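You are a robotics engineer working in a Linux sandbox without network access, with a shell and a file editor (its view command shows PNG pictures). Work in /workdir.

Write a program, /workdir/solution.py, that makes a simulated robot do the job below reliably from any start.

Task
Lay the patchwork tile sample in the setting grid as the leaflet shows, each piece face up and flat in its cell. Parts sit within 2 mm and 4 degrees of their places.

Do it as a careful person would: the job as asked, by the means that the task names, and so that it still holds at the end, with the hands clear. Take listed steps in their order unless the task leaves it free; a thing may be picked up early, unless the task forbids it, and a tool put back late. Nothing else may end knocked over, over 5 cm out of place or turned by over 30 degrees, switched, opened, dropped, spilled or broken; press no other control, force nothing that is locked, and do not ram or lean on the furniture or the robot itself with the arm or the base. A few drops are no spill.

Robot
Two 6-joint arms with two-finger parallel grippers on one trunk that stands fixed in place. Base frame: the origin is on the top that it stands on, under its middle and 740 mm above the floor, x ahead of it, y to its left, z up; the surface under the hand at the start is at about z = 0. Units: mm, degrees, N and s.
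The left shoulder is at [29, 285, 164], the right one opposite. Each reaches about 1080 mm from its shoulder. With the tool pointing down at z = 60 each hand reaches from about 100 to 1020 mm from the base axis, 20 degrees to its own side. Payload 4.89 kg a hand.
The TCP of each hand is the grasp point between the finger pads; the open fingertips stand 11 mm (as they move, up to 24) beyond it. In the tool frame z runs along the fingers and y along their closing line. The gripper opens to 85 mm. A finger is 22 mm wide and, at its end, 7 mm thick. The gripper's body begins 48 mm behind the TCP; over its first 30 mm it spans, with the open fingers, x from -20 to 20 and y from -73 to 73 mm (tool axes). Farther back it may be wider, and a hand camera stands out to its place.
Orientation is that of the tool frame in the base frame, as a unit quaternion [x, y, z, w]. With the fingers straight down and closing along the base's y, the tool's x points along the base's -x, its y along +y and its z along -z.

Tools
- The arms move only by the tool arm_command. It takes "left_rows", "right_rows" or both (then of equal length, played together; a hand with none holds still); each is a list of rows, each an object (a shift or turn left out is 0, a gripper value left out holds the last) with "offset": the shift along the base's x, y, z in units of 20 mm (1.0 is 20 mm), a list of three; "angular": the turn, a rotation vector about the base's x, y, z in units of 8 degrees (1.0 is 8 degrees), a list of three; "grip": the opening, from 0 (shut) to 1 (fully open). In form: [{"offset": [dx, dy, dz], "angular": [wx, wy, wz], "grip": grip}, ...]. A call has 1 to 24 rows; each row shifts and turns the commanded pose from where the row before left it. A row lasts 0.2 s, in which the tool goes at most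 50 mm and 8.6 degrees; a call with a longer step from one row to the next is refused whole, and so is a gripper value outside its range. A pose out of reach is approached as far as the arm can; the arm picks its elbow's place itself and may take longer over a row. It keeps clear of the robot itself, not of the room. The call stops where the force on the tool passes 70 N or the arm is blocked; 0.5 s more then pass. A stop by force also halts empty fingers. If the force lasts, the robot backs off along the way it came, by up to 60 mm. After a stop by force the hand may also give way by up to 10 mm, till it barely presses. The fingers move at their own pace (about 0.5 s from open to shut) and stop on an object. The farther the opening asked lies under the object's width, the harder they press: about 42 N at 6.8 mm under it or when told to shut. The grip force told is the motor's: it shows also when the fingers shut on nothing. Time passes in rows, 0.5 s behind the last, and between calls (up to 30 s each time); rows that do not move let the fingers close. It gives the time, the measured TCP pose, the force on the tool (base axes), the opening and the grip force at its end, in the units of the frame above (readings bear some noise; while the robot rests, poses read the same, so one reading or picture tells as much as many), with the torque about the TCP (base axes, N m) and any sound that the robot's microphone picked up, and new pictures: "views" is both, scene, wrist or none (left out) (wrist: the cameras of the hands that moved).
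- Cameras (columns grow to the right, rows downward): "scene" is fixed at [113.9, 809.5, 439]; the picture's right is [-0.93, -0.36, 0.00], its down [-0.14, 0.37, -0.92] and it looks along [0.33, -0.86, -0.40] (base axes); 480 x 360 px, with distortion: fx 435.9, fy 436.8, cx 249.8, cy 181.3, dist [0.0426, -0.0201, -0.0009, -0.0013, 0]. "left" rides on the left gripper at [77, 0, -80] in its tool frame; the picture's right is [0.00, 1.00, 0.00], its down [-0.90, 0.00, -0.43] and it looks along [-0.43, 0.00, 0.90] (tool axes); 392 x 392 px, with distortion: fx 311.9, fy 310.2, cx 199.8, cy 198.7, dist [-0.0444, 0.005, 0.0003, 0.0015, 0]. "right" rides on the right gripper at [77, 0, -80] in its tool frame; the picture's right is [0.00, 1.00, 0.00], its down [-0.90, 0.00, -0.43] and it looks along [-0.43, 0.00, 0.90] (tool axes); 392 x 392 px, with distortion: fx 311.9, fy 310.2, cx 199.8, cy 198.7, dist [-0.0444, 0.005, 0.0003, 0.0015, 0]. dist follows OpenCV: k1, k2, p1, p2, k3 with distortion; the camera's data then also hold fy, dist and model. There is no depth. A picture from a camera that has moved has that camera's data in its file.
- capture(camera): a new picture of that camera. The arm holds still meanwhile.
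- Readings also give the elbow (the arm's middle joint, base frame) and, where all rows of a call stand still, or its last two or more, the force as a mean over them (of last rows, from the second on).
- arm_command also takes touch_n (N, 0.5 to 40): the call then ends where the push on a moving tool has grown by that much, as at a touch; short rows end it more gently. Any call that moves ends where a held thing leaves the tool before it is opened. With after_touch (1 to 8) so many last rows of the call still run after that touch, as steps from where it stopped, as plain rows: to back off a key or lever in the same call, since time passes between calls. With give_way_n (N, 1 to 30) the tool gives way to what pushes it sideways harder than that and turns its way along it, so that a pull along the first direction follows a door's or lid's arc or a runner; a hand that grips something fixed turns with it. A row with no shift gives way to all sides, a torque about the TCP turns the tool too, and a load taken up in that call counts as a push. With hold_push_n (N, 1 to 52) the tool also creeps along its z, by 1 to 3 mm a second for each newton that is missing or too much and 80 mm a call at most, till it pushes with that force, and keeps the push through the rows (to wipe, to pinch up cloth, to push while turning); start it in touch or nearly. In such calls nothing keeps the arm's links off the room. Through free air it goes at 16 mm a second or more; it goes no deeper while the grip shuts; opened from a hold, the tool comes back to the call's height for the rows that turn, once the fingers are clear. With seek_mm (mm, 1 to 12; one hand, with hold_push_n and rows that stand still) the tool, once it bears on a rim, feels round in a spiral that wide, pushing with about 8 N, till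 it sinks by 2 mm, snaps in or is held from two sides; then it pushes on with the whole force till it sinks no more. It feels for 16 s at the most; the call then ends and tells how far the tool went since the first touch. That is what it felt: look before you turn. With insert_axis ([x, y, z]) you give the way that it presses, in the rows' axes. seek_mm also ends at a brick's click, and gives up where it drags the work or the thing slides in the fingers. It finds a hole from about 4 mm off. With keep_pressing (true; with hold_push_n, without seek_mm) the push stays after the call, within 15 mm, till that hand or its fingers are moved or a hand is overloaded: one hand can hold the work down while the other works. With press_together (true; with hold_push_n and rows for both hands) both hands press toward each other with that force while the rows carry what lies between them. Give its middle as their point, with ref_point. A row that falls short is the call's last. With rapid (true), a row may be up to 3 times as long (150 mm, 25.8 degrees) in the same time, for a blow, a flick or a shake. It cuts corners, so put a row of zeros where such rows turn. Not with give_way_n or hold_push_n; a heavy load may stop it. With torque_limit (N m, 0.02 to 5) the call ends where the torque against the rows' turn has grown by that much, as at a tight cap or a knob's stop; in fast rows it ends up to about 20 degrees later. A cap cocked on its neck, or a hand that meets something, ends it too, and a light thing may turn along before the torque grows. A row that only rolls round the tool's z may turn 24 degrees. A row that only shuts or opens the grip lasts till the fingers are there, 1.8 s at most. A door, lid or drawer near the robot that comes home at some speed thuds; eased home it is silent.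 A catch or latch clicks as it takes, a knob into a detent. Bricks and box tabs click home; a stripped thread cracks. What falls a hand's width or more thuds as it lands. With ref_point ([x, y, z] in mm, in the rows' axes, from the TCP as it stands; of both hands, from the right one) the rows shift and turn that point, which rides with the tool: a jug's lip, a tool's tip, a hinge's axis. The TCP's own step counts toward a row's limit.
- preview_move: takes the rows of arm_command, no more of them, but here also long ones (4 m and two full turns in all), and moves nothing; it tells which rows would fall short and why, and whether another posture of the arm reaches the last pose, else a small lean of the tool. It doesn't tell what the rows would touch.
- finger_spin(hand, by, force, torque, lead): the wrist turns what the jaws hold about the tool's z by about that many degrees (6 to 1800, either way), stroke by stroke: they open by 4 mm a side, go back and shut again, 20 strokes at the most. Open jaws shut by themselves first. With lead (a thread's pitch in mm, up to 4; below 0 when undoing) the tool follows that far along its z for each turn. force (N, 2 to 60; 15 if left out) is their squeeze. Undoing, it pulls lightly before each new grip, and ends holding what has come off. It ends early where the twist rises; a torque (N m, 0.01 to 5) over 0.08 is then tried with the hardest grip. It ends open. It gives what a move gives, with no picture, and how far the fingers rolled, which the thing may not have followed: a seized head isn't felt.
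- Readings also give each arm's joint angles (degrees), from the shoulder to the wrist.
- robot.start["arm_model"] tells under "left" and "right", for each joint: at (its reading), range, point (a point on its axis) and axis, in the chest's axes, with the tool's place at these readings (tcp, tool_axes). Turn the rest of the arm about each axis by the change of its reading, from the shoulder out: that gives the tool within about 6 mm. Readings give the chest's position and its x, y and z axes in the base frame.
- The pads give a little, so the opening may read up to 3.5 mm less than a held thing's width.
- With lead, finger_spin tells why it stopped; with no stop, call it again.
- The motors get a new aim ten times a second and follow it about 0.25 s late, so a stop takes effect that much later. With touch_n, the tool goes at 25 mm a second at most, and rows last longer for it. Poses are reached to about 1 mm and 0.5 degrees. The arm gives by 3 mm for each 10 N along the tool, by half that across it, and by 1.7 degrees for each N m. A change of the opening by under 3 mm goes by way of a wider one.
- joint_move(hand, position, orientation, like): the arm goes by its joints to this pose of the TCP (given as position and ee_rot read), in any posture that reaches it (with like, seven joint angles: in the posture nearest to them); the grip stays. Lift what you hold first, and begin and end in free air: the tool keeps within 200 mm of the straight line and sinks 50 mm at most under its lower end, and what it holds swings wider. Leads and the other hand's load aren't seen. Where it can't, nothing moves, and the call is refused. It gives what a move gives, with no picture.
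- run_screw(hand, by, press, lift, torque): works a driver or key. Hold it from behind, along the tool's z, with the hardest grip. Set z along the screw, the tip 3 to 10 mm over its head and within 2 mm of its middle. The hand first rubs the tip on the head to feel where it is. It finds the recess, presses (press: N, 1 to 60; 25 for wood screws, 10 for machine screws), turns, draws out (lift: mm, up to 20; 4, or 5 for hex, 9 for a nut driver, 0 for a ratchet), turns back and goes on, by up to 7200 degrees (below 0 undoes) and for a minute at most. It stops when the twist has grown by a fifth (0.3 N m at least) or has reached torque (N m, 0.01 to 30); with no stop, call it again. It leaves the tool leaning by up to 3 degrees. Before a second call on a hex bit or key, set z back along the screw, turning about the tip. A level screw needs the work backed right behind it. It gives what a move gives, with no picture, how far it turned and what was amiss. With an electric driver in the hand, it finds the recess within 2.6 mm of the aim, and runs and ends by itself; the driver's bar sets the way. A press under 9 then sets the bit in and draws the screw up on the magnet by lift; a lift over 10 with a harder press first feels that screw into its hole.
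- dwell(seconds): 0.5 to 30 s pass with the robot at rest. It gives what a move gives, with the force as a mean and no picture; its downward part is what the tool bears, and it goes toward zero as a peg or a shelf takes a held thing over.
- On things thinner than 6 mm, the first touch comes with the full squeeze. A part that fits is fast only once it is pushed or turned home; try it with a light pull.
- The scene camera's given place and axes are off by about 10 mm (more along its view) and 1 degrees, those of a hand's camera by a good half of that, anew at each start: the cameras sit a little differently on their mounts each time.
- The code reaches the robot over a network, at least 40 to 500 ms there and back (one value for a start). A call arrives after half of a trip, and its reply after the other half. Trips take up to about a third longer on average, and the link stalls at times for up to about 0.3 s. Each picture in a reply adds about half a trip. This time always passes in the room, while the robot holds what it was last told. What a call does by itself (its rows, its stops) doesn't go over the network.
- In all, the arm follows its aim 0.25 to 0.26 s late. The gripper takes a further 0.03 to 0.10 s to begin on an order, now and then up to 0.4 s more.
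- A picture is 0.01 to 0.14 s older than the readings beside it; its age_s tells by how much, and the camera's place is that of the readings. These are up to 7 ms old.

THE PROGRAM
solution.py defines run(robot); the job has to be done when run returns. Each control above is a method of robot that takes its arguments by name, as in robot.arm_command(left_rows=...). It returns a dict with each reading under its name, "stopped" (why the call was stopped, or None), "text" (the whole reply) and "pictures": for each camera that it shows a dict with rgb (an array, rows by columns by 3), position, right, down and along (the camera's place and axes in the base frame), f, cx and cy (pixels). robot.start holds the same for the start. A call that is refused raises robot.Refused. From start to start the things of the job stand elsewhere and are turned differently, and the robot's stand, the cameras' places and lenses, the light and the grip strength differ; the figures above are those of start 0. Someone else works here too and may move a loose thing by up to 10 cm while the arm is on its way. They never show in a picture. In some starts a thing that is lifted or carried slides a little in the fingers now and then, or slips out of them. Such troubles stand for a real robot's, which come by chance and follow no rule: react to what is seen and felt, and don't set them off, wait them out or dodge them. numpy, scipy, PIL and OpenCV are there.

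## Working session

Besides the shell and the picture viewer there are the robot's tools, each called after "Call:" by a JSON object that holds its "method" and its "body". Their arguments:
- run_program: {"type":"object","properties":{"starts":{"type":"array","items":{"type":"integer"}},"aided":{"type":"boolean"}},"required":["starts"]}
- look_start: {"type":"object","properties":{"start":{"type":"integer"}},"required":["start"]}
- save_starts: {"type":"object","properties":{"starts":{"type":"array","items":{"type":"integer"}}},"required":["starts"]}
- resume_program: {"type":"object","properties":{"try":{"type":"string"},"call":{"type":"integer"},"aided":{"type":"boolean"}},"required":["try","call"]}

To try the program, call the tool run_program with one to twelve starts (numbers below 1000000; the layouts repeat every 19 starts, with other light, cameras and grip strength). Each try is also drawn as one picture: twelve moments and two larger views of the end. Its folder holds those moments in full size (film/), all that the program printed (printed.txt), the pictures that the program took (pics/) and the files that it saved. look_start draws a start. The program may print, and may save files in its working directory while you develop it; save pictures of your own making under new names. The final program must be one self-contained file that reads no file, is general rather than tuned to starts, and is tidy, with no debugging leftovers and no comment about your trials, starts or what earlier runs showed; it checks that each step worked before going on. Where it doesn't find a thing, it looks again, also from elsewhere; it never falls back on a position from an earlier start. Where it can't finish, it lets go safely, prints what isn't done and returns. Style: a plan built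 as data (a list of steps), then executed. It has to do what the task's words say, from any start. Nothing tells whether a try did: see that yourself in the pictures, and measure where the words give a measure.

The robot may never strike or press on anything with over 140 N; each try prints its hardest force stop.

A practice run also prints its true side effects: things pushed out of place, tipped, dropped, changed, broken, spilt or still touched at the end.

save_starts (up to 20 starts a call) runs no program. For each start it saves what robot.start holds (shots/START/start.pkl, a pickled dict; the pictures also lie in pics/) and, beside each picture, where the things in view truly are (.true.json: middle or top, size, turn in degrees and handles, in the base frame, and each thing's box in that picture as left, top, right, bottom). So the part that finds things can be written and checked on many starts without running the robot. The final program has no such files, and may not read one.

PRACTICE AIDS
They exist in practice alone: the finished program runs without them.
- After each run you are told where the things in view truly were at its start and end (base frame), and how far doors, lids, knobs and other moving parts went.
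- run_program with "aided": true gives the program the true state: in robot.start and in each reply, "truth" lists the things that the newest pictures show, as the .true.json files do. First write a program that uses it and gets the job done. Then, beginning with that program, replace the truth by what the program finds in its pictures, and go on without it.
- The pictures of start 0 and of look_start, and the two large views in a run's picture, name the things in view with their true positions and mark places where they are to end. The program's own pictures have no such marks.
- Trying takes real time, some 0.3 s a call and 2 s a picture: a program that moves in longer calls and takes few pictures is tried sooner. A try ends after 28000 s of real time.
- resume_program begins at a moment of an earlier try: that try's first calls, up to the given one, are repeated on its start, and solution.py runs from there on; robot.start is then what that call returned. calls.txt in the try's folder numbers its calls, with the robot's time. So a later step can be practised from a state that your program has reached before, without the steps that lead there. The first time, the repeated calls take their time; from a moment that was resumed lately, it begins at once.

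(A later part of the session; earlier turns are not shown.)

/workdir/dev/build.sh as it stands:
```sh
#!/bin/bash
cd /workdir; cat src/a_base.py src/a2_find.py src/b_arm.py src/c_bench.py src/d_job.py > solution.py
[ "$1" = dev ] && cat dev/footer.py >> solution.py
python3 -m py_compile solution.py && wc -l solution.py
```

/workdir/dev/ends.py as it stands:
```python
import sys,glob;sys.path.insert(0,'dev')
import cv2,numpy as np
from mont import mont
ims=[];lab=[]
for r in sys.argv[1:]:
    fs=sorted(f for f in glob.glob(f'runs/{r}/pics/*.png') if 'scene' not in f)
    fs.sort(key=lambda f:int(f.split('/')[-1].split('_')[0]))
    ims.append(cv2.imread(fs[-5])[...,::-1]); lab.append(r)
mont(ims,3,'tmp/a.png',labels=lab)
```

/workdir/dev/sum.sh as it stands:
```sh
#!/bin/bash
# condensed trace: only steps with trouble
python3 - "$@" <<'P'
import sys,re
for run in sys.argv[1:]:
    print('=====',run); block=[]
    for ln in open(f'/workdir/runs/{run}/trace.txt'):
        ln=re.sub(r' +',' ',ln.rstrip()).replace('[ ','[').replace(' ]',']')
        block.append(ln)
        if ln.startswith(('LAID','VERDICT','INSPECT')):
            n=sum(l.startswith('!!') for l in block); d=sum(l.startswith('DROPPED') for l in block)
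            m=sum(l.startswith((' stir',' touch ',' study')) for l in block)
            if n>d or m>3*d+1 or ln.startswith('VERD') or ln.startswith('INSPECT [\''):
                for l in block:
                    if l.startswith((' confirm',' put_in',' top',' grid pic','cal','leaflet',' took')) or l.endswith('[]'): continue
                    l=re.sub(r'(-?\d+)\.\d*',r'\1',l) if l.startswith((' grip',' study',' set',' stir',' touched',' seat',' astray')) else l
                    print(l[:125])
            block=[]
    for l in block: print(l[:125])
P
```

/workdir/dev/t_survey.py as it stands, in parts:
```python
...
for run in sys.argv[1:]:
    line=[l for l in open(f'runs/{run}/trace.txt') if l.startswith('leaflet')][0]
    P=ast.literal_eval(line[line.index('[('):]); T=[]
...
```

Call:
{"method": "run_program", "body": {"starts": [3,7,10,13,14,17], "aided": true}}

```text
start 3: the program ran to its end; ended at 2221 s after 1284 calls; force stops 0; side effects: none; picture: runs/027_start3/film.png
truly, at the start (base frame, mm): flower tile middle [348.0, 139.0, 13.0], turned -105.0 degrees; diamond tile middle [268.0, 317.0, 13.0], turned -88.0 degrees; diamond tile middle [352.0, 230.0, 13.0], turned -118.0 degrees; scroll tile middle [280.0, 242.0, 13.0], turned 92.0 degrees; wheel tile middle [268.0, 153.0, 13.0], turned -88.0 degrees; flower tile middle [174.0, 87.0, 7.0], turned -49.0 degrees; wheel tile middle [589.0, 237.0, 7.0], turned -122.0 degrees; star tile middle [374.0, 339.0, 15.0], turned -97.0 degrees; border strip middle [378.0, -249.0, 13.0], turned -87.0 degrees; corner piece middle [251.0, -387.0, 13.0], turned 116.0 degrees; border strip middle [381.0, -306.0, 13.0], turned -87.0 degrees; corner piece middle [266.0, -244.0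, 13.0], turned -133.0 degrees; border strip middle [384.0, -363.0, 13.0], turned -87.0 degrees; border strip middle [387.0, -420.0, 13.0], turned -87.0 degrees; corner piece middle [250.0, -444.0, 13.0], turned -30.0 degrees; tile leaflet middle [625.0, -45.0, 133.0], turned -91.0 degrees
truly, at the end (base frame, mm): star tile middle [404.0, -1.0, 25.0], turned 91.0 degrees; flower tile middle [296.0, -1.0, 25.0], turned -90.0 degrees; diamond tile middle [350.0, -1.0, 25.0], turned -90.0 degrees; diamond tile middle [404.0, -109.0, 25.0], turned -90.0 degrees; scroll tile middle [350.0, -55.0, 25.0], turned 90.0 degrees; wheel tile middle [350.0, -109.0, 25.0], turned -179.0 degrees; flower tile middle [404.0, -55.0, 25.0], turned 0.0 degrees; wheel tile middle [296.0, -55.0, 25.0], turned -90.0 degrees; star tile middle [296.0, -109.0, 25.0], turned 180.0 degrees; border strip middle [446.0, -55.0, 25.0], turned 0.0 degrees; border strip middle [350.0, 41.0, 25.0], turned -90.0 degrees; corner piece middle [445.0, 40.0, 25.0], turned 180.0 degrees; border strip middle [255.0, -55.0, 25.0], turned 0.0 degrees; corner piece middle [255.0, -149.0, 25.0], turned 0.0 degrees; blue pyjama top middle [324.0, -600.0, 29.0]; fingertip towel middle [454.0, 479.0, 19.0]
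All pieces are laid.
7 setbacks

start 7: the program ran to its end; ended at 2450 s after 1273 calls; force stops 0; side effects: none; picture: runs/027_start7/film.png
truly, at the start (base frame, mm): star tile middle [114.0, 122.0, 7.0], turned -17.0 degrees; flower tile middle [364.0, 65.0, 13.0], turned 99.0 degrees; diamond tile middle [445.0, 43.0, 13.0], turned 105.0 degrees; diamond tile middle [285.0, 38.0, 13.0], turned 177.0 degrees; scroll tile middle [432.0, 217.0, 13.0], turned -90.0 degrees; wheel tile middle [514.0, 189.0, 7.0], turned -86.0 degrees; flower tile middle [283.0, 115.0, 13.0], turned 153.0 degrees; wheel tile middle [432.0, 135.0, 13.0], turned -90.0 degrees; star tile middle [350.0, 217.0, 13.0], turned -88.0 degrees; border strip middle [382.0, -349.0, 13.0], turned -90.0 degrees; corner piece middle [169.0, -170.0, 7.0], turned 85.0 degrees; border strip middle [382.0, -406.0, 13.0], turned -90.0 degrees; corner piece middle [198.0, -390.0, 7.0], turned -89.0 degrees; border strip middle [382.0, -463.0, 13.0], turned -90.0 degrees; border strip middle [382.0, -520.0, 13.0], turned -90.0 degrees; tile leaflet middle [637.0, -115.0, 133.0], turned -86.0 degrees
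truly, at the end (base frame, mm): star tile middle [405.0, -101.0, 25.0], turned 0.0 degrees; flower tile middle [405.0, -155.0, 25.0], turned -1.0 degrees; diamond tile middle [352.0, -101.0, 25.0], turned 89.0 degrees; diamond tile middle [406.0, -209.0, 25.0], turned 90.0 degrees; scroll tile middle [351.0, -155.0, 25.0], turned -180.0 degrees; wheel tile middle [298.0, -154.0, 25.0], turned 180.0 degrees; flower tile middle [298.0, -101.0, 25.0], turned 90.0 degrees; wheel tile middle [351.0, -208.0, 25.0], turned 180.0 degrees; star tile middle [298.0, -209.0, 25.0], turned 180.0 degrees; border strip middle [447.0, -156.0, 25.0], turned 0.0 degrees; corner piece middle [447.0, -60.0, 25.0], turned 0.0 degrees; border strip middle [352.0, -60.0, 25.0], turned -90.0 degrees; corner piece middle [446.0, -250.0, 25.0], turned -90.0 degrees; border strip middle [351.0, -250.0, 25.0], turned -90.0 degrees; corner piece middle [257.0, -60.0, 25.0], turned -1.0 degrees; border strip middle [257.0, -155.0, 25.0], turned 0.0 degrees
All pieces are laid.
VERDICT 0 bad [] worst [1.6 0.  1. ]
6 setbacks

start 10: the program ran to its end; ended at 1379 s after 894 calls; force stops 0; side effects: none; picture: runs/027_start10/film.png
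truly, at the start (base frame, mm): star tile middle [161.0, 86.0, 7.0], turned -170.0 degrees; flower tile middle [623.0, 112.0, 7.0], turned -126.0 degrees; diamond tile middle [268.0, 217.0, 13.0], turned -88.0 degrees; diamond tile middle [366.0, 123.0, 13.0], turned 13.0 degrees; scroll tile middle [447.0, 200.0, 13.0], turned -113.0 degrees; wheel tile middle [152.0, 6.0, 7.0], turned -65.0 degrees; flower tile middle [351.0, 207.0, 13.0], turned 66.0 degrees; wheel tile middle [260.0, 45.0, 13.0], turned 42.0 degrees; star tile middle [142.0, 190.0, 7.0], turned -106.0 degrees; border strip middle [386.0, -340.0, 13.0], turned -90.0 degrees; corner piece middle [187.0, -465.0, 7.0], turned -123.0 degrees; border strip middle [376.0, -412.0, 13.0], turned 89.0 degrees; corner piece middle [167.0, -358.0, 7.0], turned 23.0 degrees; border strip middle [385.0, -454.0, 13.0], turned -90.0 degrees; corner piece middle [243.0, -340.0, 13.0], turned 37.0 degrees; border strip middle [385.0, -511.0, 13.0], turned -90.0 degrees
truly, at the end (base frame, mm): star tile middle [404.0, -101.0, 25.0], turned -90.0 degrees; flower tile middle [404.0, -155.0, 25.0], turned -89.0 degrees; diamond tile middle [350.0, -101.0, 25.0], turned -180.0 degrees; diamond tile middle [404.0, -209.0, 25.0], turned -90.0 degrees; scroll tile middle [350.0, -154.0, 25.0], turned -180.0 degrees; wheel tile middle [297.0, -155.0, 25.0], turned -90.0 degrees; flower tile middle [296.0, -101.0, 25.0], turned 0.0 degrees; wheel tile middle [350.0, -209.0, 25.0], turned 0.0 degrees; star tile middle [296.0, -209.0, 25.0], turned 180.0 degrees; border strip middle [445.0, -155.0, 25.0], turned 0.0 degrees; corner piece middle [255.0, -59.0, 25.0], turned 90.0 degrees; border strip middle [350.0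, -60.0, 25.0], turned 90.0 degrees; border strip middle [350.0, -250.0, 25.0], turned -90.0 degrees; corner piece middle [446.0, -60.0, 25.0], turned 0.0 degrees; border strip middle [255.0, -155.0, 25.0], turned 0.0 degrees; corner piece middle [255.0, -249.0, 25.0], turned -90.0 degrees
All pieces are laid.
VERDICT 2 bad ['near left corner', 'near right corner'] worst [1.9 0.  1. ]
6 setbacks

start 13: the program ran to its end; ended at 1493 s after 899 calls; force stops 0; side effects: none; picture: runs/027_start13/film.png
truly, at the start (base frame, mm): star tile middle [79.0, 190.0, 7.0], turned 114.0 degrees; flower tile middle [359.0, 183.0, 13.0], turned 0.0 degrees; diamond tile middle [144.0, 3.0, 7.0], turned -94.0 degrees; diamond tile middle [165.0, -100.0, 7.0], turned 79.0 degrees; scroll tile middle [291.0, 45.0, 13.0], turned 129.0 degrees; wheel tile middle [163.0, 127.0, 7.0], turned -137.0 degrees; flower tile middle [441.0, 56.0, 13.0], turned 10.0 degrees; wheel tile middle [426.0, 232.0, 13.0], turned -10.0 degrees; star tile middle [574.0, 130.0, 7.0], turned 41.0 degrees; border strip middle [392.0, -348.0, 13.0], turned -93.0 degrees; border strip middle [390.0, -405.0, 13.0], turned -93.0 degrees; corner piece middle [184.0, -291.0, 7.0], turned 87.0 degrees; border strip middle [387.0, -462.0, 13.0], turned -93.0 degrees; corner piece middle [231.0, -568.0, 7.0], turned 80.0 degrees; border strip middle [384.0, -519.0, 13.0], turned -93.0 degrees; blue pyjama top middle [324.0, -700.0, 29.0]
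truly, at the end (base frame, mm): star tile middle [296.0, -209.0, 25.0], turned 90.0 degrees; flower tile middle [296.0, -101.0, 25.0], turned -90.0 degrees; diamond tile middle [350.0, -101.0, 25.0], turned 180.0 degrees; diamond tile middle [404.0, -209.0, 25.0], turned 0.0 degrees; scroll tile middle [350.0, -155.0, 25.0], turned 90.0 degrees; wheel tile middle [350.0, -208.0, 25.0], turned -180.0 degrees; flower tile middle [404.0, -155.0, 25.0], turned -90.0 degrees; wheel tile middle [296.0, -155.0, 25.0], turned -90.0 degrees; star tile middle [404.0, -101.0, 25.0], turned 90.0 degrees; border strip middle [445.0, -155.0, 25.0], turned 0.0 degrees; corner piece middle [255.0, -250.0, 25.0], turned 0.0 degrees; border strip middle [350.0, -60.0, 25.0], turned 90.0 degrees; corner piece middle [445.0, -60.0, 25.0], turned 90.0 degrees; border strip middle [350.0, -250.0, 25.0], turned -90.0 degrees; corner piece middle [255.0, -60.0, 25.0], turned -180.0 degrees; border strip middle [255.0, -155.0, 25.0], turned 0.0 degrees
All pieces are laid.
VERDICT 0 bad [] worst [1.8 0.  0. ]
4 setbacks

start 14: the program ran to its end; ended at 2051 s after 1056 calls; force stops 0; side effects: none; picture: runs/027_start14/film.png
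truly, at the start (base frame, mm): star tile middle [408.0, 331.0, 13.0], turned -156.0 degrees; flower tile middle [432.0, 253.0, 13.0], turned -90.0 degrees; diamond tile middle [163.0, 280.0, 7.0], turned 90.0 degrees; diamond tile middle [350.0, 253.0, 13.0], turned -92.0 degrees; scroll tile middle [432.0, 417.0, 13.0], turned -90.0 degrees; wheel tile middle [268.0, 253.0, 13.0], turned -88.0 degrees; flower tile middle [263.0, 354.0, 13.0], turned -86.0 degrees; wheel tile middle [570.0, 369.0, 7.0], turned 53.0 degrees; star tile middle [350.0, 417.0, 13.0], turned -88.0 degrees; border strip middle [382.0, -149.0, 13.0], turned -90.0 degrees; corner piece middle [132.0, -120.0, 7.0], turned 117.0 degrees; border strip middle [382.0, -206.0, 13.0], turned -90.0 degrees; corner piece middle [183.0, 51.0, 7.0], turned 144.0 degrees; border strip middle [382.0, -263.0, 13.0], turned -90.0 degrees; corner piece middle [157.0, -266.0, 7.0], turned 8.0 degrees; border strip middle [382.0, -320.0, 13.0], turned -90.0 degrees
truly, at the end (base frame, mm): star tile middle [404.0, 99.0, 25.0], turned -180.0 degrees; flower tile middle [404.0, 46.0, 25.0], turned -90.0 degrees; diamond tile middle [350.0, 99.0, 25.0], turned 90.0 degrees; diamond tile middle [404.0, -9.0, 25.0], turned -90.0 degrees; scroll tile middle [350.0, 45.0, 25.0], turned -90.0 degrees; wheel tile middle [350.0, -9.0, 25.0], turned -89.0 degrees; flower tile middle [296.0, 99.0, 25.0], turned -90.0 degrees; wheel tile middle [296.0, 45.0, 25.0], turned 0.0 degrees; star tile middle [296.0, -9.0, 25.0], turned 180.0 degrees; border strip middle [445.0, 45.0, 25.0], turned 0.0 degrees; corner piece middle [445.0, -50.0, 25.0], turned 90.0 degrees; border strip middle [350.0, 140.0, 25.0], turned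 -90.0 degrees; corner piece middle [445.0, 140.0, 25.0], turned 180.0 degrees; border strip middle [350.0, -49.0, 25.0], turned -90.0 degrees; blue pyjama top middle [324.0, -500.0, 29.0]; fingertip towel middle [454.0, 579.0, 19.0]
All pieces are laid.
VERDICT 1 bad ['near left corner'] worst [0.7 0.  1. ]
11 setbacks

start 17: the program ran to its end; ended at 2004 s after 1243 calls; force stops 0; side effects: none; picture: runs/027_start17/film.png
truly, at the start (base frame, mm): star tile middle [288.0, 287.0, 13.0], turned -9.0 degrees; diamond tile middle [247.0, 193.0, 13.0], turned 28.0 degrees; scroll tile middle [575.0, 451.0, 7.0], turned 15.0 degrees; wheel tile middle [122.0, -55.0, 7.0], turned -92.0 degrees; flower tile middle [202.0, 369.0, 13.0], turned 74.0 degrees; wheel tile middle [403.0, 279.0, 13.0], turned 177.0 degrees; star tile middle [300.0, 367.0, 13.0], turned -88.0 degrees; border strip middle [332.0, -199.0, 13.0], turned -90.0 degrees; corner piece middle [198.0, -422.0, 11.0], turned -100.0 degrees; border strip middle [332.0, -257.0, 13.0], turned -90.0 degrees; corner piece middle [121.0, 11.0, 7.0], turned -18.0 degrees; border strip middle [287.0, -317.0, 13.0], turned 92.0 degrees; corner piece middle [245.0, -432.0, 7.0], turned -27.0 degrees; border strip middle [391.0, -441.0, 7.0], turned -89.0 degrees; corner piece middle [128.0, -290.0, 7.0], turned -10.0 degrees; tile leaflet middle [563.0, -7.0, 133.0], turned -91.0 degrees
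truly, at the end (base frame, mm): star tile middle [354.0, 49.0, 25.0], turned 0.0 degrees; flower tile middle [354.0, -5.0, 25.0], turned 180.0 degrees; diamond tile middle [300.0, 49.0, 25.0], turned 90.0 degrees; diamond tile middle [354.0, -59.0, 25.0], turned 90.0 degrees; scroll tile middle [300.0, -5.0, 25.0], turned 0.0 degrees; wheel tile middle [300.0, -59.0, 25.0], turned -90.0 degrees; flower tile middle [246.0, 49.0, 25.0], turned 90.0 degrees; wheel tile middle [246.0, -5.0, 25.0], turned 90.0 degrees; star tile middle [246.0, -59.0, 25.0], turned 180.0 degrees; border strip middle [395.0, -5.0, 25.0], turned 0.0 degrees; corner piece middle [205.0, -100.0, 25.0], turned 180.0 degrees; border strip middle [300.0, 90.0, 25.0], turned -90.0 degrees; corner piece middle [395.0, 90.0, 25.0], turned 90.0 degrees; border strip middle [300.0, -100.0, 25.0], turned 90.0 degrees; corner piece middle [205.0, 90.0, 25.0], turned 0.0 degrees; border strip middle [205.0, -5.0, 25.0], turned 180.0 degrees
All pieces are laid.
VERDICT 1 bad ['far right corner'] worst [0.8 0.  0. ]
12 setbacks
```

```bash
cd /workdir; dev/build.sh; grep -H "VERDICT\|study-side\|INSPECT" runs/027*/trace.txt | sed 's/  */ /g; s/runs\/027_//; s/\/trace.txt//' | cut -c1-220; grep -H "TILT 1[0-9][0-9]" runs/027*/trace.txt | sed 's/  */ /g; s/runs\/027_//; s/\/trace.txt//' | cut -c1-150 | head -20; python3 dev/ends.py 027_start{3,7,10,13,14,17}
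```

```text
1741 solution.py
start10: study-side [-75.4 0.4 -89.5] -> [-75.4 0.4 90.5] prior tilt 0
start10: study-side [103.6 -0. 89.6] -> [103.6 -0. -90.4] prior tilt 91
start10:INSPECT []
start10:VERDICT [('near left corner', array([2.4, 0. , 0. ])), ('near right corner', array([189.6, 0. , 0. ]))] [1.9 0. 1. ]
start13:INSPECT []
start13:VERDICT [] [1.8 0. 0. ]
start14: study-side [-175.5 0.3 89.9] -> [-175.5 0.3 -90.1] prior tilt 0
start14: study-side [-174.2 -0.8 -89.7] -> [-174.2 -0.8 -89.7] prior tilt 90
start14:INSPECT []
start14:VERDICT [('near left corner', array([190.2, 0. , 0. ]))] [0.7 0. 1. ]
start17: study-side [-84.4 -11.9 -89.3] -> [-84.4 -11.9 -89.3] prior tilt 18
start17: study-side [95.7 11.6 89.7] -> [95.7 11.6 89.7] prior tilt 89
start17:INSPECT []
start17:VERDICT [('far right corner', array([189.3, 0. , 0. ]))] [0.8 0. 0. ]
start3: study-side [ 0.1 0.5 -83.5] -> [ 0.1 0.5 -83.5] prior tilt 0
start3: study-side [-179.4 0. 81. ] -> [-179.4 0. -99. ] prior tilt 0
start3: study-side [-179.7 0.3 81.1] -> [-179.7 0.3 -98.9] prior tilt 99
start3: study-side [-179.6 0.2 -89.5] -> [-179.6 0.2 -89.5] prior tilt 99
start3: study-side [ 90.3 0. -89.2] -> [ 90.3 0. -89.2] prior tilt 45
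start3: study-side [ 89.7 0.2 -88.7] -> [ 89.7 0.2 -88.7] prior tilt 45
start3: study-side [ 89.8 0.3 -88.9] -> [ 89.8 0.3 -88.9] prior tilt 45
start3: study-side [ 89.2 0.4 -89.4] -> [ 89.2 0.4 -89.4] prior tilt 45
start3: study-side [ 89.8 0.1 -89.5] -> [ 89.8 0.1 -89.5] prior tilt 45
start3: study-side [ -0. 0.1 -87.9] -> [ -0. 0.1 -87.9] prior tilt 0
start3: study-side [185.3 0.1 -89.3] -> [185.3 0.1 -89.3] prior tilt 0
start3: study-side [187. 1.8 89.5] -> [187. 1.8 -90.5] prior tilt 89
start3:INSPECT []
start7: study-side [179.6 -0.3 75.7] -> [179.6 -0.3 75.7] prior tilt 75
start7: study-side [ 17.5 12.2 -88.8] -> [ 17.5 12.2 -88.8] prior tilt 12
start7: study-side [-163.5 -11.9 89.8] -> [-163.5 -11.9 89.8] prior tilt 89
start7: study-side [56.9 -0.1 89.7] -> [ 56.9 -0.1 -90.3] prior tilt 45
start7: study-side [ 56.7 -0.4 -89.9] -> [ 56.7 -0.4 -89.9] prior tilt 45
start7: study-side [-124.8 0.9 89.7] -> [-124.8 0.9 89.7] prior tilt 45
start7: study-side [ 55.7 -0.8 -89.6] -> [ 55.7 -0.8 -89.6] prior tilt 45
start7: study-side [-123.2 1. -89.9] -> [-123.2 1. 90.1] prior tilt 45
start7: study-side [57.3 -0.3 89.8] -> [ 57.3 -0.3 -90.2] prior tilt 45
start7: study-side [ 70.9 -0.5 -89.9] -> [ 70.9 -0.5 -89.9] prior tilt 45
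start7: study-side [ 55.5 0.1 -89.8] -> [ 55.5 0.1 -89.8] prior tilt 45
start7: study-side [-126.3 -0. 89.7] -> [-126.3 -0. 89.7] prior tilt 45
start7: study-side [69.1 -0.7 89.8] -> [ 69.1 -0.7 -90.2] prior tilt 45
start7:INSPECT []
start7:VERDICT [] [1.6 0. 1. ]
start14: study flower True [ 280.1 215.1 7.8 -85.3 -4.8 -179.8] 0.73 pic 63 err [ 0. -0.3 -0.2 -0.3] TILT 175
start14: study flower True [279.9 214.7 8.1 -85.3 -4.1 179.3] 0.73 pic 66 err [-0. -0.8 0. -0.3] TILT 175
start14: took [279.9 214.7 8.1 -85.3 -4.1 179.3] 0.73 w 50.1 err [-0. -0.8 0. -0.3] TILT 175
start3: study strip True [ 180.9 -108.4 14.2 89.4 0. -0.4] 1.0 pic 148 err [ 0. -0.4 0.2 0.4] TILT 180
start3: confirm pic 149 [ 181.1 -108.7 13.4 89.2 0. 0. ] 1.45 err [ 0.1 -0.7 -0.6 0.2] TILT 180
start3: confirm pic 150 [ 181.1 -108.3 13.5 89.2 0. 0. ] 1.45 err [ 0.1 -0.3 -0.5 0.2] TILT 180
start3: took [ 181.1 -108.3 14. 89.2 0. 0. ] 1.45 w 23.9 err [ 0.1 -0.3 0. 0.2] TILT 180
start3: put_in pic 151 [ 367. -149.1 55.2 0.5 -0.4 -0. ] 1.45 inhand [ 0.2 0. 12.2] err [ 0. -0.1 0.2 0.5] TILT 180
start3: seat pic 152 [ 349.8 -150.7 32.5 0.3 0. 0. ] 1.67 err [-0.2 -0.7 0.5 0.3] TILT 180
start3: study strip True [ 384.4 -152.5 40.5 -0. 0.1 -87.9] 1.38 pic 159 err [34.4 -9.5 15.2 -0. ] TILT 180
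start3: study corner True [ 326.2 -197. 13.6 5.2 -0.1 -0.1] 1.89 pic 183 err [ 0.2 -0. -0.4 0.2] TILT 180
start3: confirm pic 184 [ 326.6 -198.6 15.9 4.5 0. 0. ] 1.94 err [-0.4 -1.6 1.9 -0.5] TILT 180
start3: study corner True [ 170.9 -123.3 13.9 158. 0.9 -0.8] 1.0 pic 202 err [ 0.1 -0.3 -0.1 0. ] TILT 180
start3: confirm pic 203 [ 170.9 -124. 14.8 158.2 0. 0. ] 1.71 err [-0.1 -1. 0.8 0.2] TILT 180
start3: confirm pic 204 [ 170.7 -123.9 14.8 157.9 0. 0. ] 1.7 err [-0.3 -0.9 0.8 -0.1] TILT 180
start3: took [ 170.9 -123.4 13.9 157.9 0. 0. ] 1.7 w 24.1 err [-0.1 -0.4 -0.1 -0.1] TILT 180
start3: put_in pic 205 [ 445.7 -151.1 51.7 0.5 -0.4 -0. ] 1.75 inhand [-0.6 -0. 12.7] err [ 0.7 -0.1 -0.3 0.5] TILT 180
start3: seat pic 206 [ 445.6 -150.5 32. 0.3 0. 0. ] 1.8 err [ 0.6 -0.5 -0. 0.3] TILT 180
```

```bash
cd /workdir; dev/sum.sh 027_start3 027_start7 | cut -c1-118
```

```text
===== 027_start3
 grip diamond left [351 229 29 -27 0 0] turn -90 shift 0 open 63 sq True room 22 cost 0 legs 2 # 225
 astray left [403 -109 64 -0 -0 0] [391 -22 67 -6 -0 0] stopped in row 9 (left hand): the held thing left the tool; th
!! far row, right: the diamond piece slipped from the fingers # 238
 strangers pic 53 [(383, 124, 21, 58, 0, 0, 1.4), (382, 121, 30, 58, 0, 0, 1.4), (382, 119, 37, 59, 0, 0, 1.2)]
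 study diamond True [383 121 30 63 5 20] 1 pic 56 err [-0 -0 0 0] TILT 21
 touch diamond 1.8
 study diamond True [383 121 30 62 4 19] 1 pic 59 err [-0 -0 0 -0] TILT 20
 grip diamond left [383 121 39 -27 0 0] turn -90 shift 0 open 65 sq False room 196 cost 10 legs 1 # 271
 set down [423 199 17 152 0 0] tool [-27 -19 0] doubt False
 grip diamond left [423 199 26 -27 0 0] turn -180 shift 0 open 63 sq True room 21 cost 0 legs 1 # 286
 seat pic 64 [403 -108 32 0 0 0] 1 err [-0 0 0 0]
LAID far row, right t 778 # 312
 grip strip right [383 -364 30 3 0 0] turn 0 shift 0 open 37 sq True room 17 cost 0 legs 2 # 552
DROPPED strip [371.2 -207.8]
!! right border: the strip piece slipped from the fingers # 565
 strangers pic 106 [(348, -151, 36, 0, 0, 0, 1.3), (340, -156, 47, 0, 0, 0, 1.3)]
 study-side [0 0 -83] -> [0 0 -83] prior tilt 0
 study strip True [367 -156 59 0 0 -83] 1 pic 109 err [-6 26 46 2] TILT 90
 touch strip -22.8
 study strip True [351 -149 29 1 5 -3] 1 pic 112 err [-22 39 10 3] TILT 90
 touch strip -11.0
 strangers pic 113 [(368, -155, 45, 0, 0, 0, 1.6), (371, -153, 37, 0, 0, 0, 1.6), (353, -153, 38, 0, 0, 13, 1.0)]
 changes pic 114 [(363, -190, 14, -179, 1.0)]
 study-side [-179 0 81] -> [-179 0 -99] prior tilt 0
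 study strip True [373 -194 11 -179 0 -99] 0 pic 117 err [-0 2 0 2] TILT 90
 touch strip -0.6
 study-side [-179 0 81] -> [-179 0 -98] prior tilt 99
 study strip True [373 -194 11 -179 0 -98] 0 pic 120 err [-0 2 1 -0] TILT 90
 touch strip -0.9
 stir [373 -190 47 0 0 -0] [244 -189 47 0 -0 0]
 drag strip [-130. -0.6 0. 0. 0. 0.]
 study-side [-179 0 -89] -> [-179 0 -89] prior tilt 99
 study strip True [248 -196 12 -179 0 -89] 0 pic 124 err [-0 -0 0 -0] TILT 90
 grip strip right [187 -189 36 0 0 0] turn 180 shift 60 open 27 sq False room 25 cost 13 legs 1 # 653
 set down [165 -116 21 90 0 -45] tool [-89 -0 -44] doubt True
 study-side [90 0 -89] -> [90 0 -89] prior tilt 45
 study strip True [151 -116 12 90 0 -89] 1 pic 128 err [-0 -0 -0 0] TILT 90
 grip strip right [159 -116 35 90 0 0] turn 0 shift 0 open 27 sq False room 43 cost 10 legs 1 # 684
 set down [156 -116 21 89 0 -45] tool [89 0 44] doubt True
 study-side [89 0 -88] -> [89 0 -88] prior tilt 45
 study strip True [145 -116 12 89 0 -88] 1 pic 132 err [-0 0 0 -0] TILT 90
 grip strip right [153 -116 36 89 0 0] turn 0 shift 0 open 28 sq False room 49 cost 11 legs 1 # 710
 set down [166 -110 21 89 0 -45] tool [89 0 44] doubt True
 study-side [89 0 -88] -> [89 0 -88] prior tilt 45
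 study strip True [156 -109 12 89 0 -88] 1 pic 136 err [-0 -0 0 -0] TILT 90
 grip strip right [163 -109 36 89 0 0] turn 0 shift 0 open 27 sq False room 39 cost 10 legs 1 # 736
 set down [166 -108 22 89 0 -45] tool [89 -0 44] doubt True
 study-side [89 0 -89] -> [89 0 -89] prior tilt 45
 study strip True [156 -108 12 89 0 -89] 1 pic 140 err [-0 -0 0 0] TILT 90
 grip strip right [163 -108 36 89 0 0] turn 0 shift 0 open 27 sq False room 39 cost 10 legs 1 # 763
 set down [166 -108 21 89 0 -45] tool [89 -0 44] doubt True
 study-side [89 0 -89] -> [89 0 -89] prior tilt 45
 study strip True [156 -107 12 89 0 -89] 1 pic 144 err [-0 0 0 -0] TILT 90
 grip strip right [163 -107 36 89 0 0] turn 0 shift 0 open 27 sq False room 39 cost 10 legs 1 # 789
 set down [166 -107 20 89 0 -45] tool [89 -0 45] doubt True
 study strip True [180 -108 14 89 0 -0] 1 pic 148 err [0 -0 0 0] TILT 180
 grip strip right [180 -108 26 89 0 0] turn 0 shift 0 open 37 sq True room 16 cost 0 legs 1 # 816
 seat pic 152 [349 -150 32 0 0 0] 1 err [-0 -0 0 0] TILT 180
LAID right border t 2237 # 847
 grip strip right [386 -421 30 3 0 0] turn 0 shift 0 open 37 sq True room 65 cost 0 legs 2 # 848
DROPPED strip [284.8 -126.4]
!! near border: the strip piece slipped from the fingers # 861
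 strangers pic 156 [(340, -146, 47, 0, 0, 0, 1.4), (257, -53, 32, 89, 0, 0, 1.4), (284, -125, 45, 70, 0, 0, 1.3)]
 study-side [-0 0 -87] -> [-0 0 -87] prior tilt 0
 study strip True [384 -152 40 -0 0 -87] 1 pic 159 err [34 -9 15 -0] TILT 180
 touch strip -20.1
 study strip True [247 -92 32 89 2 -60] 1 pic 162 err [-30 32 -10 18]
 touch strip -20.8
 study strip False [284 -125 45 70 0 0] 1 pic 165 err [0 -0 -0 0]
 touch strip 0.4
 grip strip right [284 -125 57 70 0 0] turn 0 shift 0 open 37 sq True room 196 cost 0 legs 2 # 916
 seat pic 169 [255 -54 31 90 0 0] 1
LAID near border t 2482 # 948
 grip corner right [156 -289 31 44 20 0] turn 0 shift 0 open 37 sq False room 111 cost 13 legs 2 # 978
 set down [190 -180 17 134 0 0] tool [44 20 0] doubt False
 grip corner right [190 -180 28 44 0 0] turn -90 shift 0 open 37 sq True room 14 cost 0 legs 1 # 996
DROPPED corner [307.7 -166.5]
!! far right corner: the corner piece slipped from the fingers # 1013
 strangers pic 180 [(326, -197, 13, 5, 0, 0, 1.9), (327, -194, 29, 3, 0, 0, 1.4), (328, -194, 40, 6, 0, 0, 1.3), (311,
 study corner True [326 -197 13 5 -0 -0] 1 pic 183 err [0 -0 -0 0] TILT 180
 touch corner 0.7
 grip corner right [326 -197 25 95 0 0] turn 90 shift 0 open 31 sq True room 3 cost 2 legs 1 # 1036
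DROPPED corner [366.2 -181.7]
!! far right corner: the corner piece slipped from the fingers # 1053
 strangers pic 187 [(309, -107, 53, 0, 0, 0, 1.1), (309, -128, 55, 0, 3, 1, 0.9), (288, -106, 52, -1, 0, 0, 0.9), (358
 study corner False [309 -107 54 -0 0 0] 1 pic 190 err [-47 87 35 -6] TILT 90
 touch corner -21.9
 strangers pic 191 [(309, -107, 53, 0, 0, 0, 1.0), (289, -129, 57, 0, -2, 0, 1.0), (288, -106, 52, 0, 0, 0, 1.0), (309
 strangers pic 192 [(408, -193, 17, 1, 0, 0, 0.8)]
 changes pic 192 [(356, -192, 14, 170, 0.6)]
 study-side [185 0 -89] -> [185 0 -89] prior tilt 0
 study corner True [357 -202 12 185 0 -89] 0 pic 195 err [-0 -0 0 -0] TILT 90
 touch corner -0.8
 study-side [187 1 89] -> [187 1 -90] prior tilt 89
 study corner True [357 -201 12 187 1 -90] 0 pic 198 err [-0 0 0 1] TILT 90
 grip corner right [356 -198 36 97 0 0] turn -90 shift 3 open 38 sq False room 3 cost 13 legs 1 # 1108
 set down [169 -128 18 157 -0 -30] tool [67 60 0] doubt True
 study corner True [170 -123 13 158 0 -0] 1 pic 202 err [0 -0 -0 0] TILT 180
 grip corner right [170 -123 25 68 0 0] turn -90 shift 0 open 37 sq True room 24 cost 0 legs 1 # 1137
 seat pic 206 [445 -150 32 0 0 0] 1 err [0 -0 -0 0] TILT 180
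LAID far right corner t 2960 # 1167
!! All pieces are laid. # 1284
===== 027_start7
 grip strip right [382 -405 30 0 0 0] turn 0 shift 0 open 37 sq True room 18 cost 0 legs 2 # 499
DROPPED strip wild [379.6 -348.4]
!! left border: the strip piece slipped from the fingers # 513
 strangers pic 100 [(374, -511, 40, 0, 0, 12, 1.0), (376, -460, 35, 0, 0, 13, 0.9), (372, -457, 48, 0, 0, 18, 0.9)]
 study strip False [374 -511 40 0 -0 12] 1 pic 103 err [-7 9 20 0]
 touch strip -20.3
 strangers pic 104 [(376, -512, 38, 0, 0, 11, 0.9), (377, -460, 35, 0, 0, 13, 0.9), (377, -460, 35, 0, 0, 13, 0.9), (3
 changes pic 105 [(378, -318, 14, 179, 0.7)]
 study strip True [380 -316 21 179 -0 75] 0 pic 108 err [-0 0 0 -0] TILT 75
 touch strip 0.8
 study-side [179 -0 75] -> [179 -0 75] prior tilt 75
 study strip True [381 -316 20 179 -0 75] 0 pic 111 err [0 0 -0 -0] TILT 75
 grip strip right [381 -326 42 -0 0 0] turn -180 shift 0 open 32 sq False room 68 cost 13 legs 1 # 568
 set down [158 -34 21 -90 -0 44] tool [89 0 45] doubt True
 study strip True [174 -35 14 -90 -0 0] 1 pic 115 err [0 0 0 0]
 grip strip right [174 -35 25 89 0 0] turn 180 shift 0 open 37 sq True room 25 cost 0 legs 1 # 595
 seat pic 119 [352 -59 32 -0 0 0] 1 err [0 0 -0 -0]
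LAID left border t 1641 # 620
 grip corner right [182 -493 30 -20 30 0] turn -90 shift 0 open 37 sq False room 125 cost 14 legs 2 # 813
 set down [188 -117 17 158 0 0] tool [-21 30 0] doubt False
 grip corner right [188 -117 28 68 0 0] turn -90 shift 0 open 37 sq True room 8 cost 0 legs 1 # 832
DROPPED corner [248.7 -234.3]
!! near right corner: the corner piece slipped from the fingers # 849
 strangers pic 156 [(301, -196, 56, 0, 0, 2, 1.1), (302, -217, 53, 0, -3, -4, 1.1), (280, -216, 56, 0, 0, 0, 1.0), (28
 study corner False [301 -196 56 0 -0 2] 1 pic 159 err [44 -137 24 1]
 touch corner -22.4
 study corner False [302 -217 53 -0 -3 -5] 1 pic 162 err [-143 31 21 -0]
 touch corner -21.2
 strangers pic 163 [(255, -64, 44, 0, 0, 0, 1.9), (255, -250, 35, 22, -3, 11, 1.2), (300, -195, 56, 0, 0, 1, 1.0), (30
 study corner False [255 -64 44 0 0 0] 1 pic 166 err [-1 -5 12 1]
 touch corner -12.0
 study-side [17 12 -88] -> [17 12 -88] prior tilt 12
 study corner True [251 -243 33 17 12 -88] 1 pic 169 err [-3 -191 8 18]
 touch corner 2.2
 study-side [-163 -11 89] -> [-163 -11 89] prior tilt 89
 study corner True [252 -243 32 -163 -11 89] 1 pic 172 err [-3 -191 7 17]
 grip corner right [256 -249 56 16 0 0] turn 180 shift 0 open 27 sq False room 196 cost 10 legs 1 # 934
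 set down [167 -95 23 -124 -8 44] tool [46 0 44] doubt True
 study-side [56 -0 89] -> [56 -0 -90] prior tilt 45
 study corner True [157 -91 11 56 -0 -90] 1 pic 176 err [-94 -36 -13 -32]
 grip corner right [162 -95 35 56 0 0] turn 0 shift 0 open 27 sq False room 38 cost 10 legs 1 # 960
 set down [166 -96 25 57 0 -45] tool [56 0 44] doubt True
 study-side [56 -0 -89] -> [56 -0 -89] prior tilt 45
 study corner True [159 -91 11 56 -0 -89] 1 pic 180 err [-91 -36 -13 -32]
 grip corner right [165 -95 35 56 0 0] turn 0 shift 0 open 27 sq False room 37 cost 10 legs 1 # 986
 set down [167 -95 25 56 -0 -45] tool [56 -0 45] doubt True
 study-side [-124 0 89] -> [-124 0 89] prior tilt 45
 study corner True [162 -89 12 -124 0 89] 1 pic 184 err [-88 -34 -12 -33]
 grip corner right [168 -93 36 55 0 0] turn 180 shift 0 open 27 sq False room 33 cost 10 legs 1 # 1012
 set down [166 -96 24 -125 0 45] tool [55 0 44] doubt True
 study-side [55 -0 -89] -> [55 -0 -89] prior tilt 45
 study corner True [158 -91 12 55 -0 -89] 1 pic 188 err [-92 -36 -13 -33]
 grip corner right [164 -95 35 55 0 0] turn 0 shift 0 open 27 sq False room 37 cost 10 legs 1 # 1038
 set down [167 -96 25 55 -0 -45] tool [55 -0 44] doubt True
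 study-side [-123 1 -89] -> [-123 1 90] prior tilt 45
 study corner True [161 -92 11 -123 1 90] 1 pic 192 err [-89 -37 -13 -32]
 grip corner right [167 -96 35 56 0 0] turn 180 shift 0 open 27 sq False room 34 cost 10 legs 1 # 1064
 set down [166 -96 25 -124 0 45] tool [56 -0 44] doubt True
 study-side [57 -0 89] -> [57 -0 -90] prior tilt 45
 study corner True [159 -92 11 57 -0 -90] 1 pic 196 err [-91 -37 -13 -31]
 grip corner right [165 -96 35 57 0 0] turn 0 shift 0 open 27 sq False room 36 cost 10 legs 1 # 1090
 set down [166 -97 25 57 -0 -45] tool [57 0 44] doubt True
 study-side [70 -0 -89] -> [70 -0 -89] prior tilt 45
 study corner True [157 -91 11 70 -0 -89] 1 pic 200 err [-93 -35 -13 -18]
 grip corner right [163 -94 35 70 0 0] turn 0 shift 0 open 27 sq False room 38 cost 10 legs 1 # 1116
 set down [166 -98 26 70 -0 -45] tool [70 -0 44] doubt True
 study-side [55 0 -89] -> [55 0 -89] prior tilt 45
 study corner True [154 -92 11 55 0 -89] 1 pic 204 err [-97 -37 -13 -33]
 grip corner right [159 -96 35 55 0 0] turn 0 shift 0 open 27 sq False room 42 cost 10 legs 1 # 1142
 set down [166 -95 24 55 -0 -45] tool [55 -0 44] doubt True
 study-side [-126 -0 89] -> [-126 -0 89] prior tilt 45
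 study corner True [161 -89 11 -126 -0 89] 1 pic 208 err [-90 -34 -13 -35]
 grip corner right [166 -93 35 53 0 0] turn 180 shift 0 open 27 sq False room 35 cost 10 legs 1 # 1168
 set down [167 -96 25 -126 0 44] tool [53 -0 44] doubt True
 study-side [69 -0 89] -> [69 -0 -90] prior tilt 45
 study corner True [160 -89 11 69 -0 -90] 1 pic 212 err [-90 -32 -13 -19]
 grip corner right [166 -92 35 69 0 0] turn 0 shift 0 open 27 sq False room 35 cost 10 legs 1 # 1194
 set down [166 -87 26 68 -0 -45] tool [68 -0 44] doubt True
 study corner True [146 -79 13 -111 0 -1] 1 pic 216 err [-110 -19 -18 -20]
 grip corner right [146 -79 25 68 0 0] turn 180 shift 0 open 37 sq True room 51 cost 0 legs 1 # 1220
 seat pic 220 [254 -249 34 -0 0 0] 1 err [-2 -0 2 -0]
LAID near right corner t 3216 # 1248
!! All pieces are laid. # 1265
VERDICT [] [1.6 0. 1.]
```

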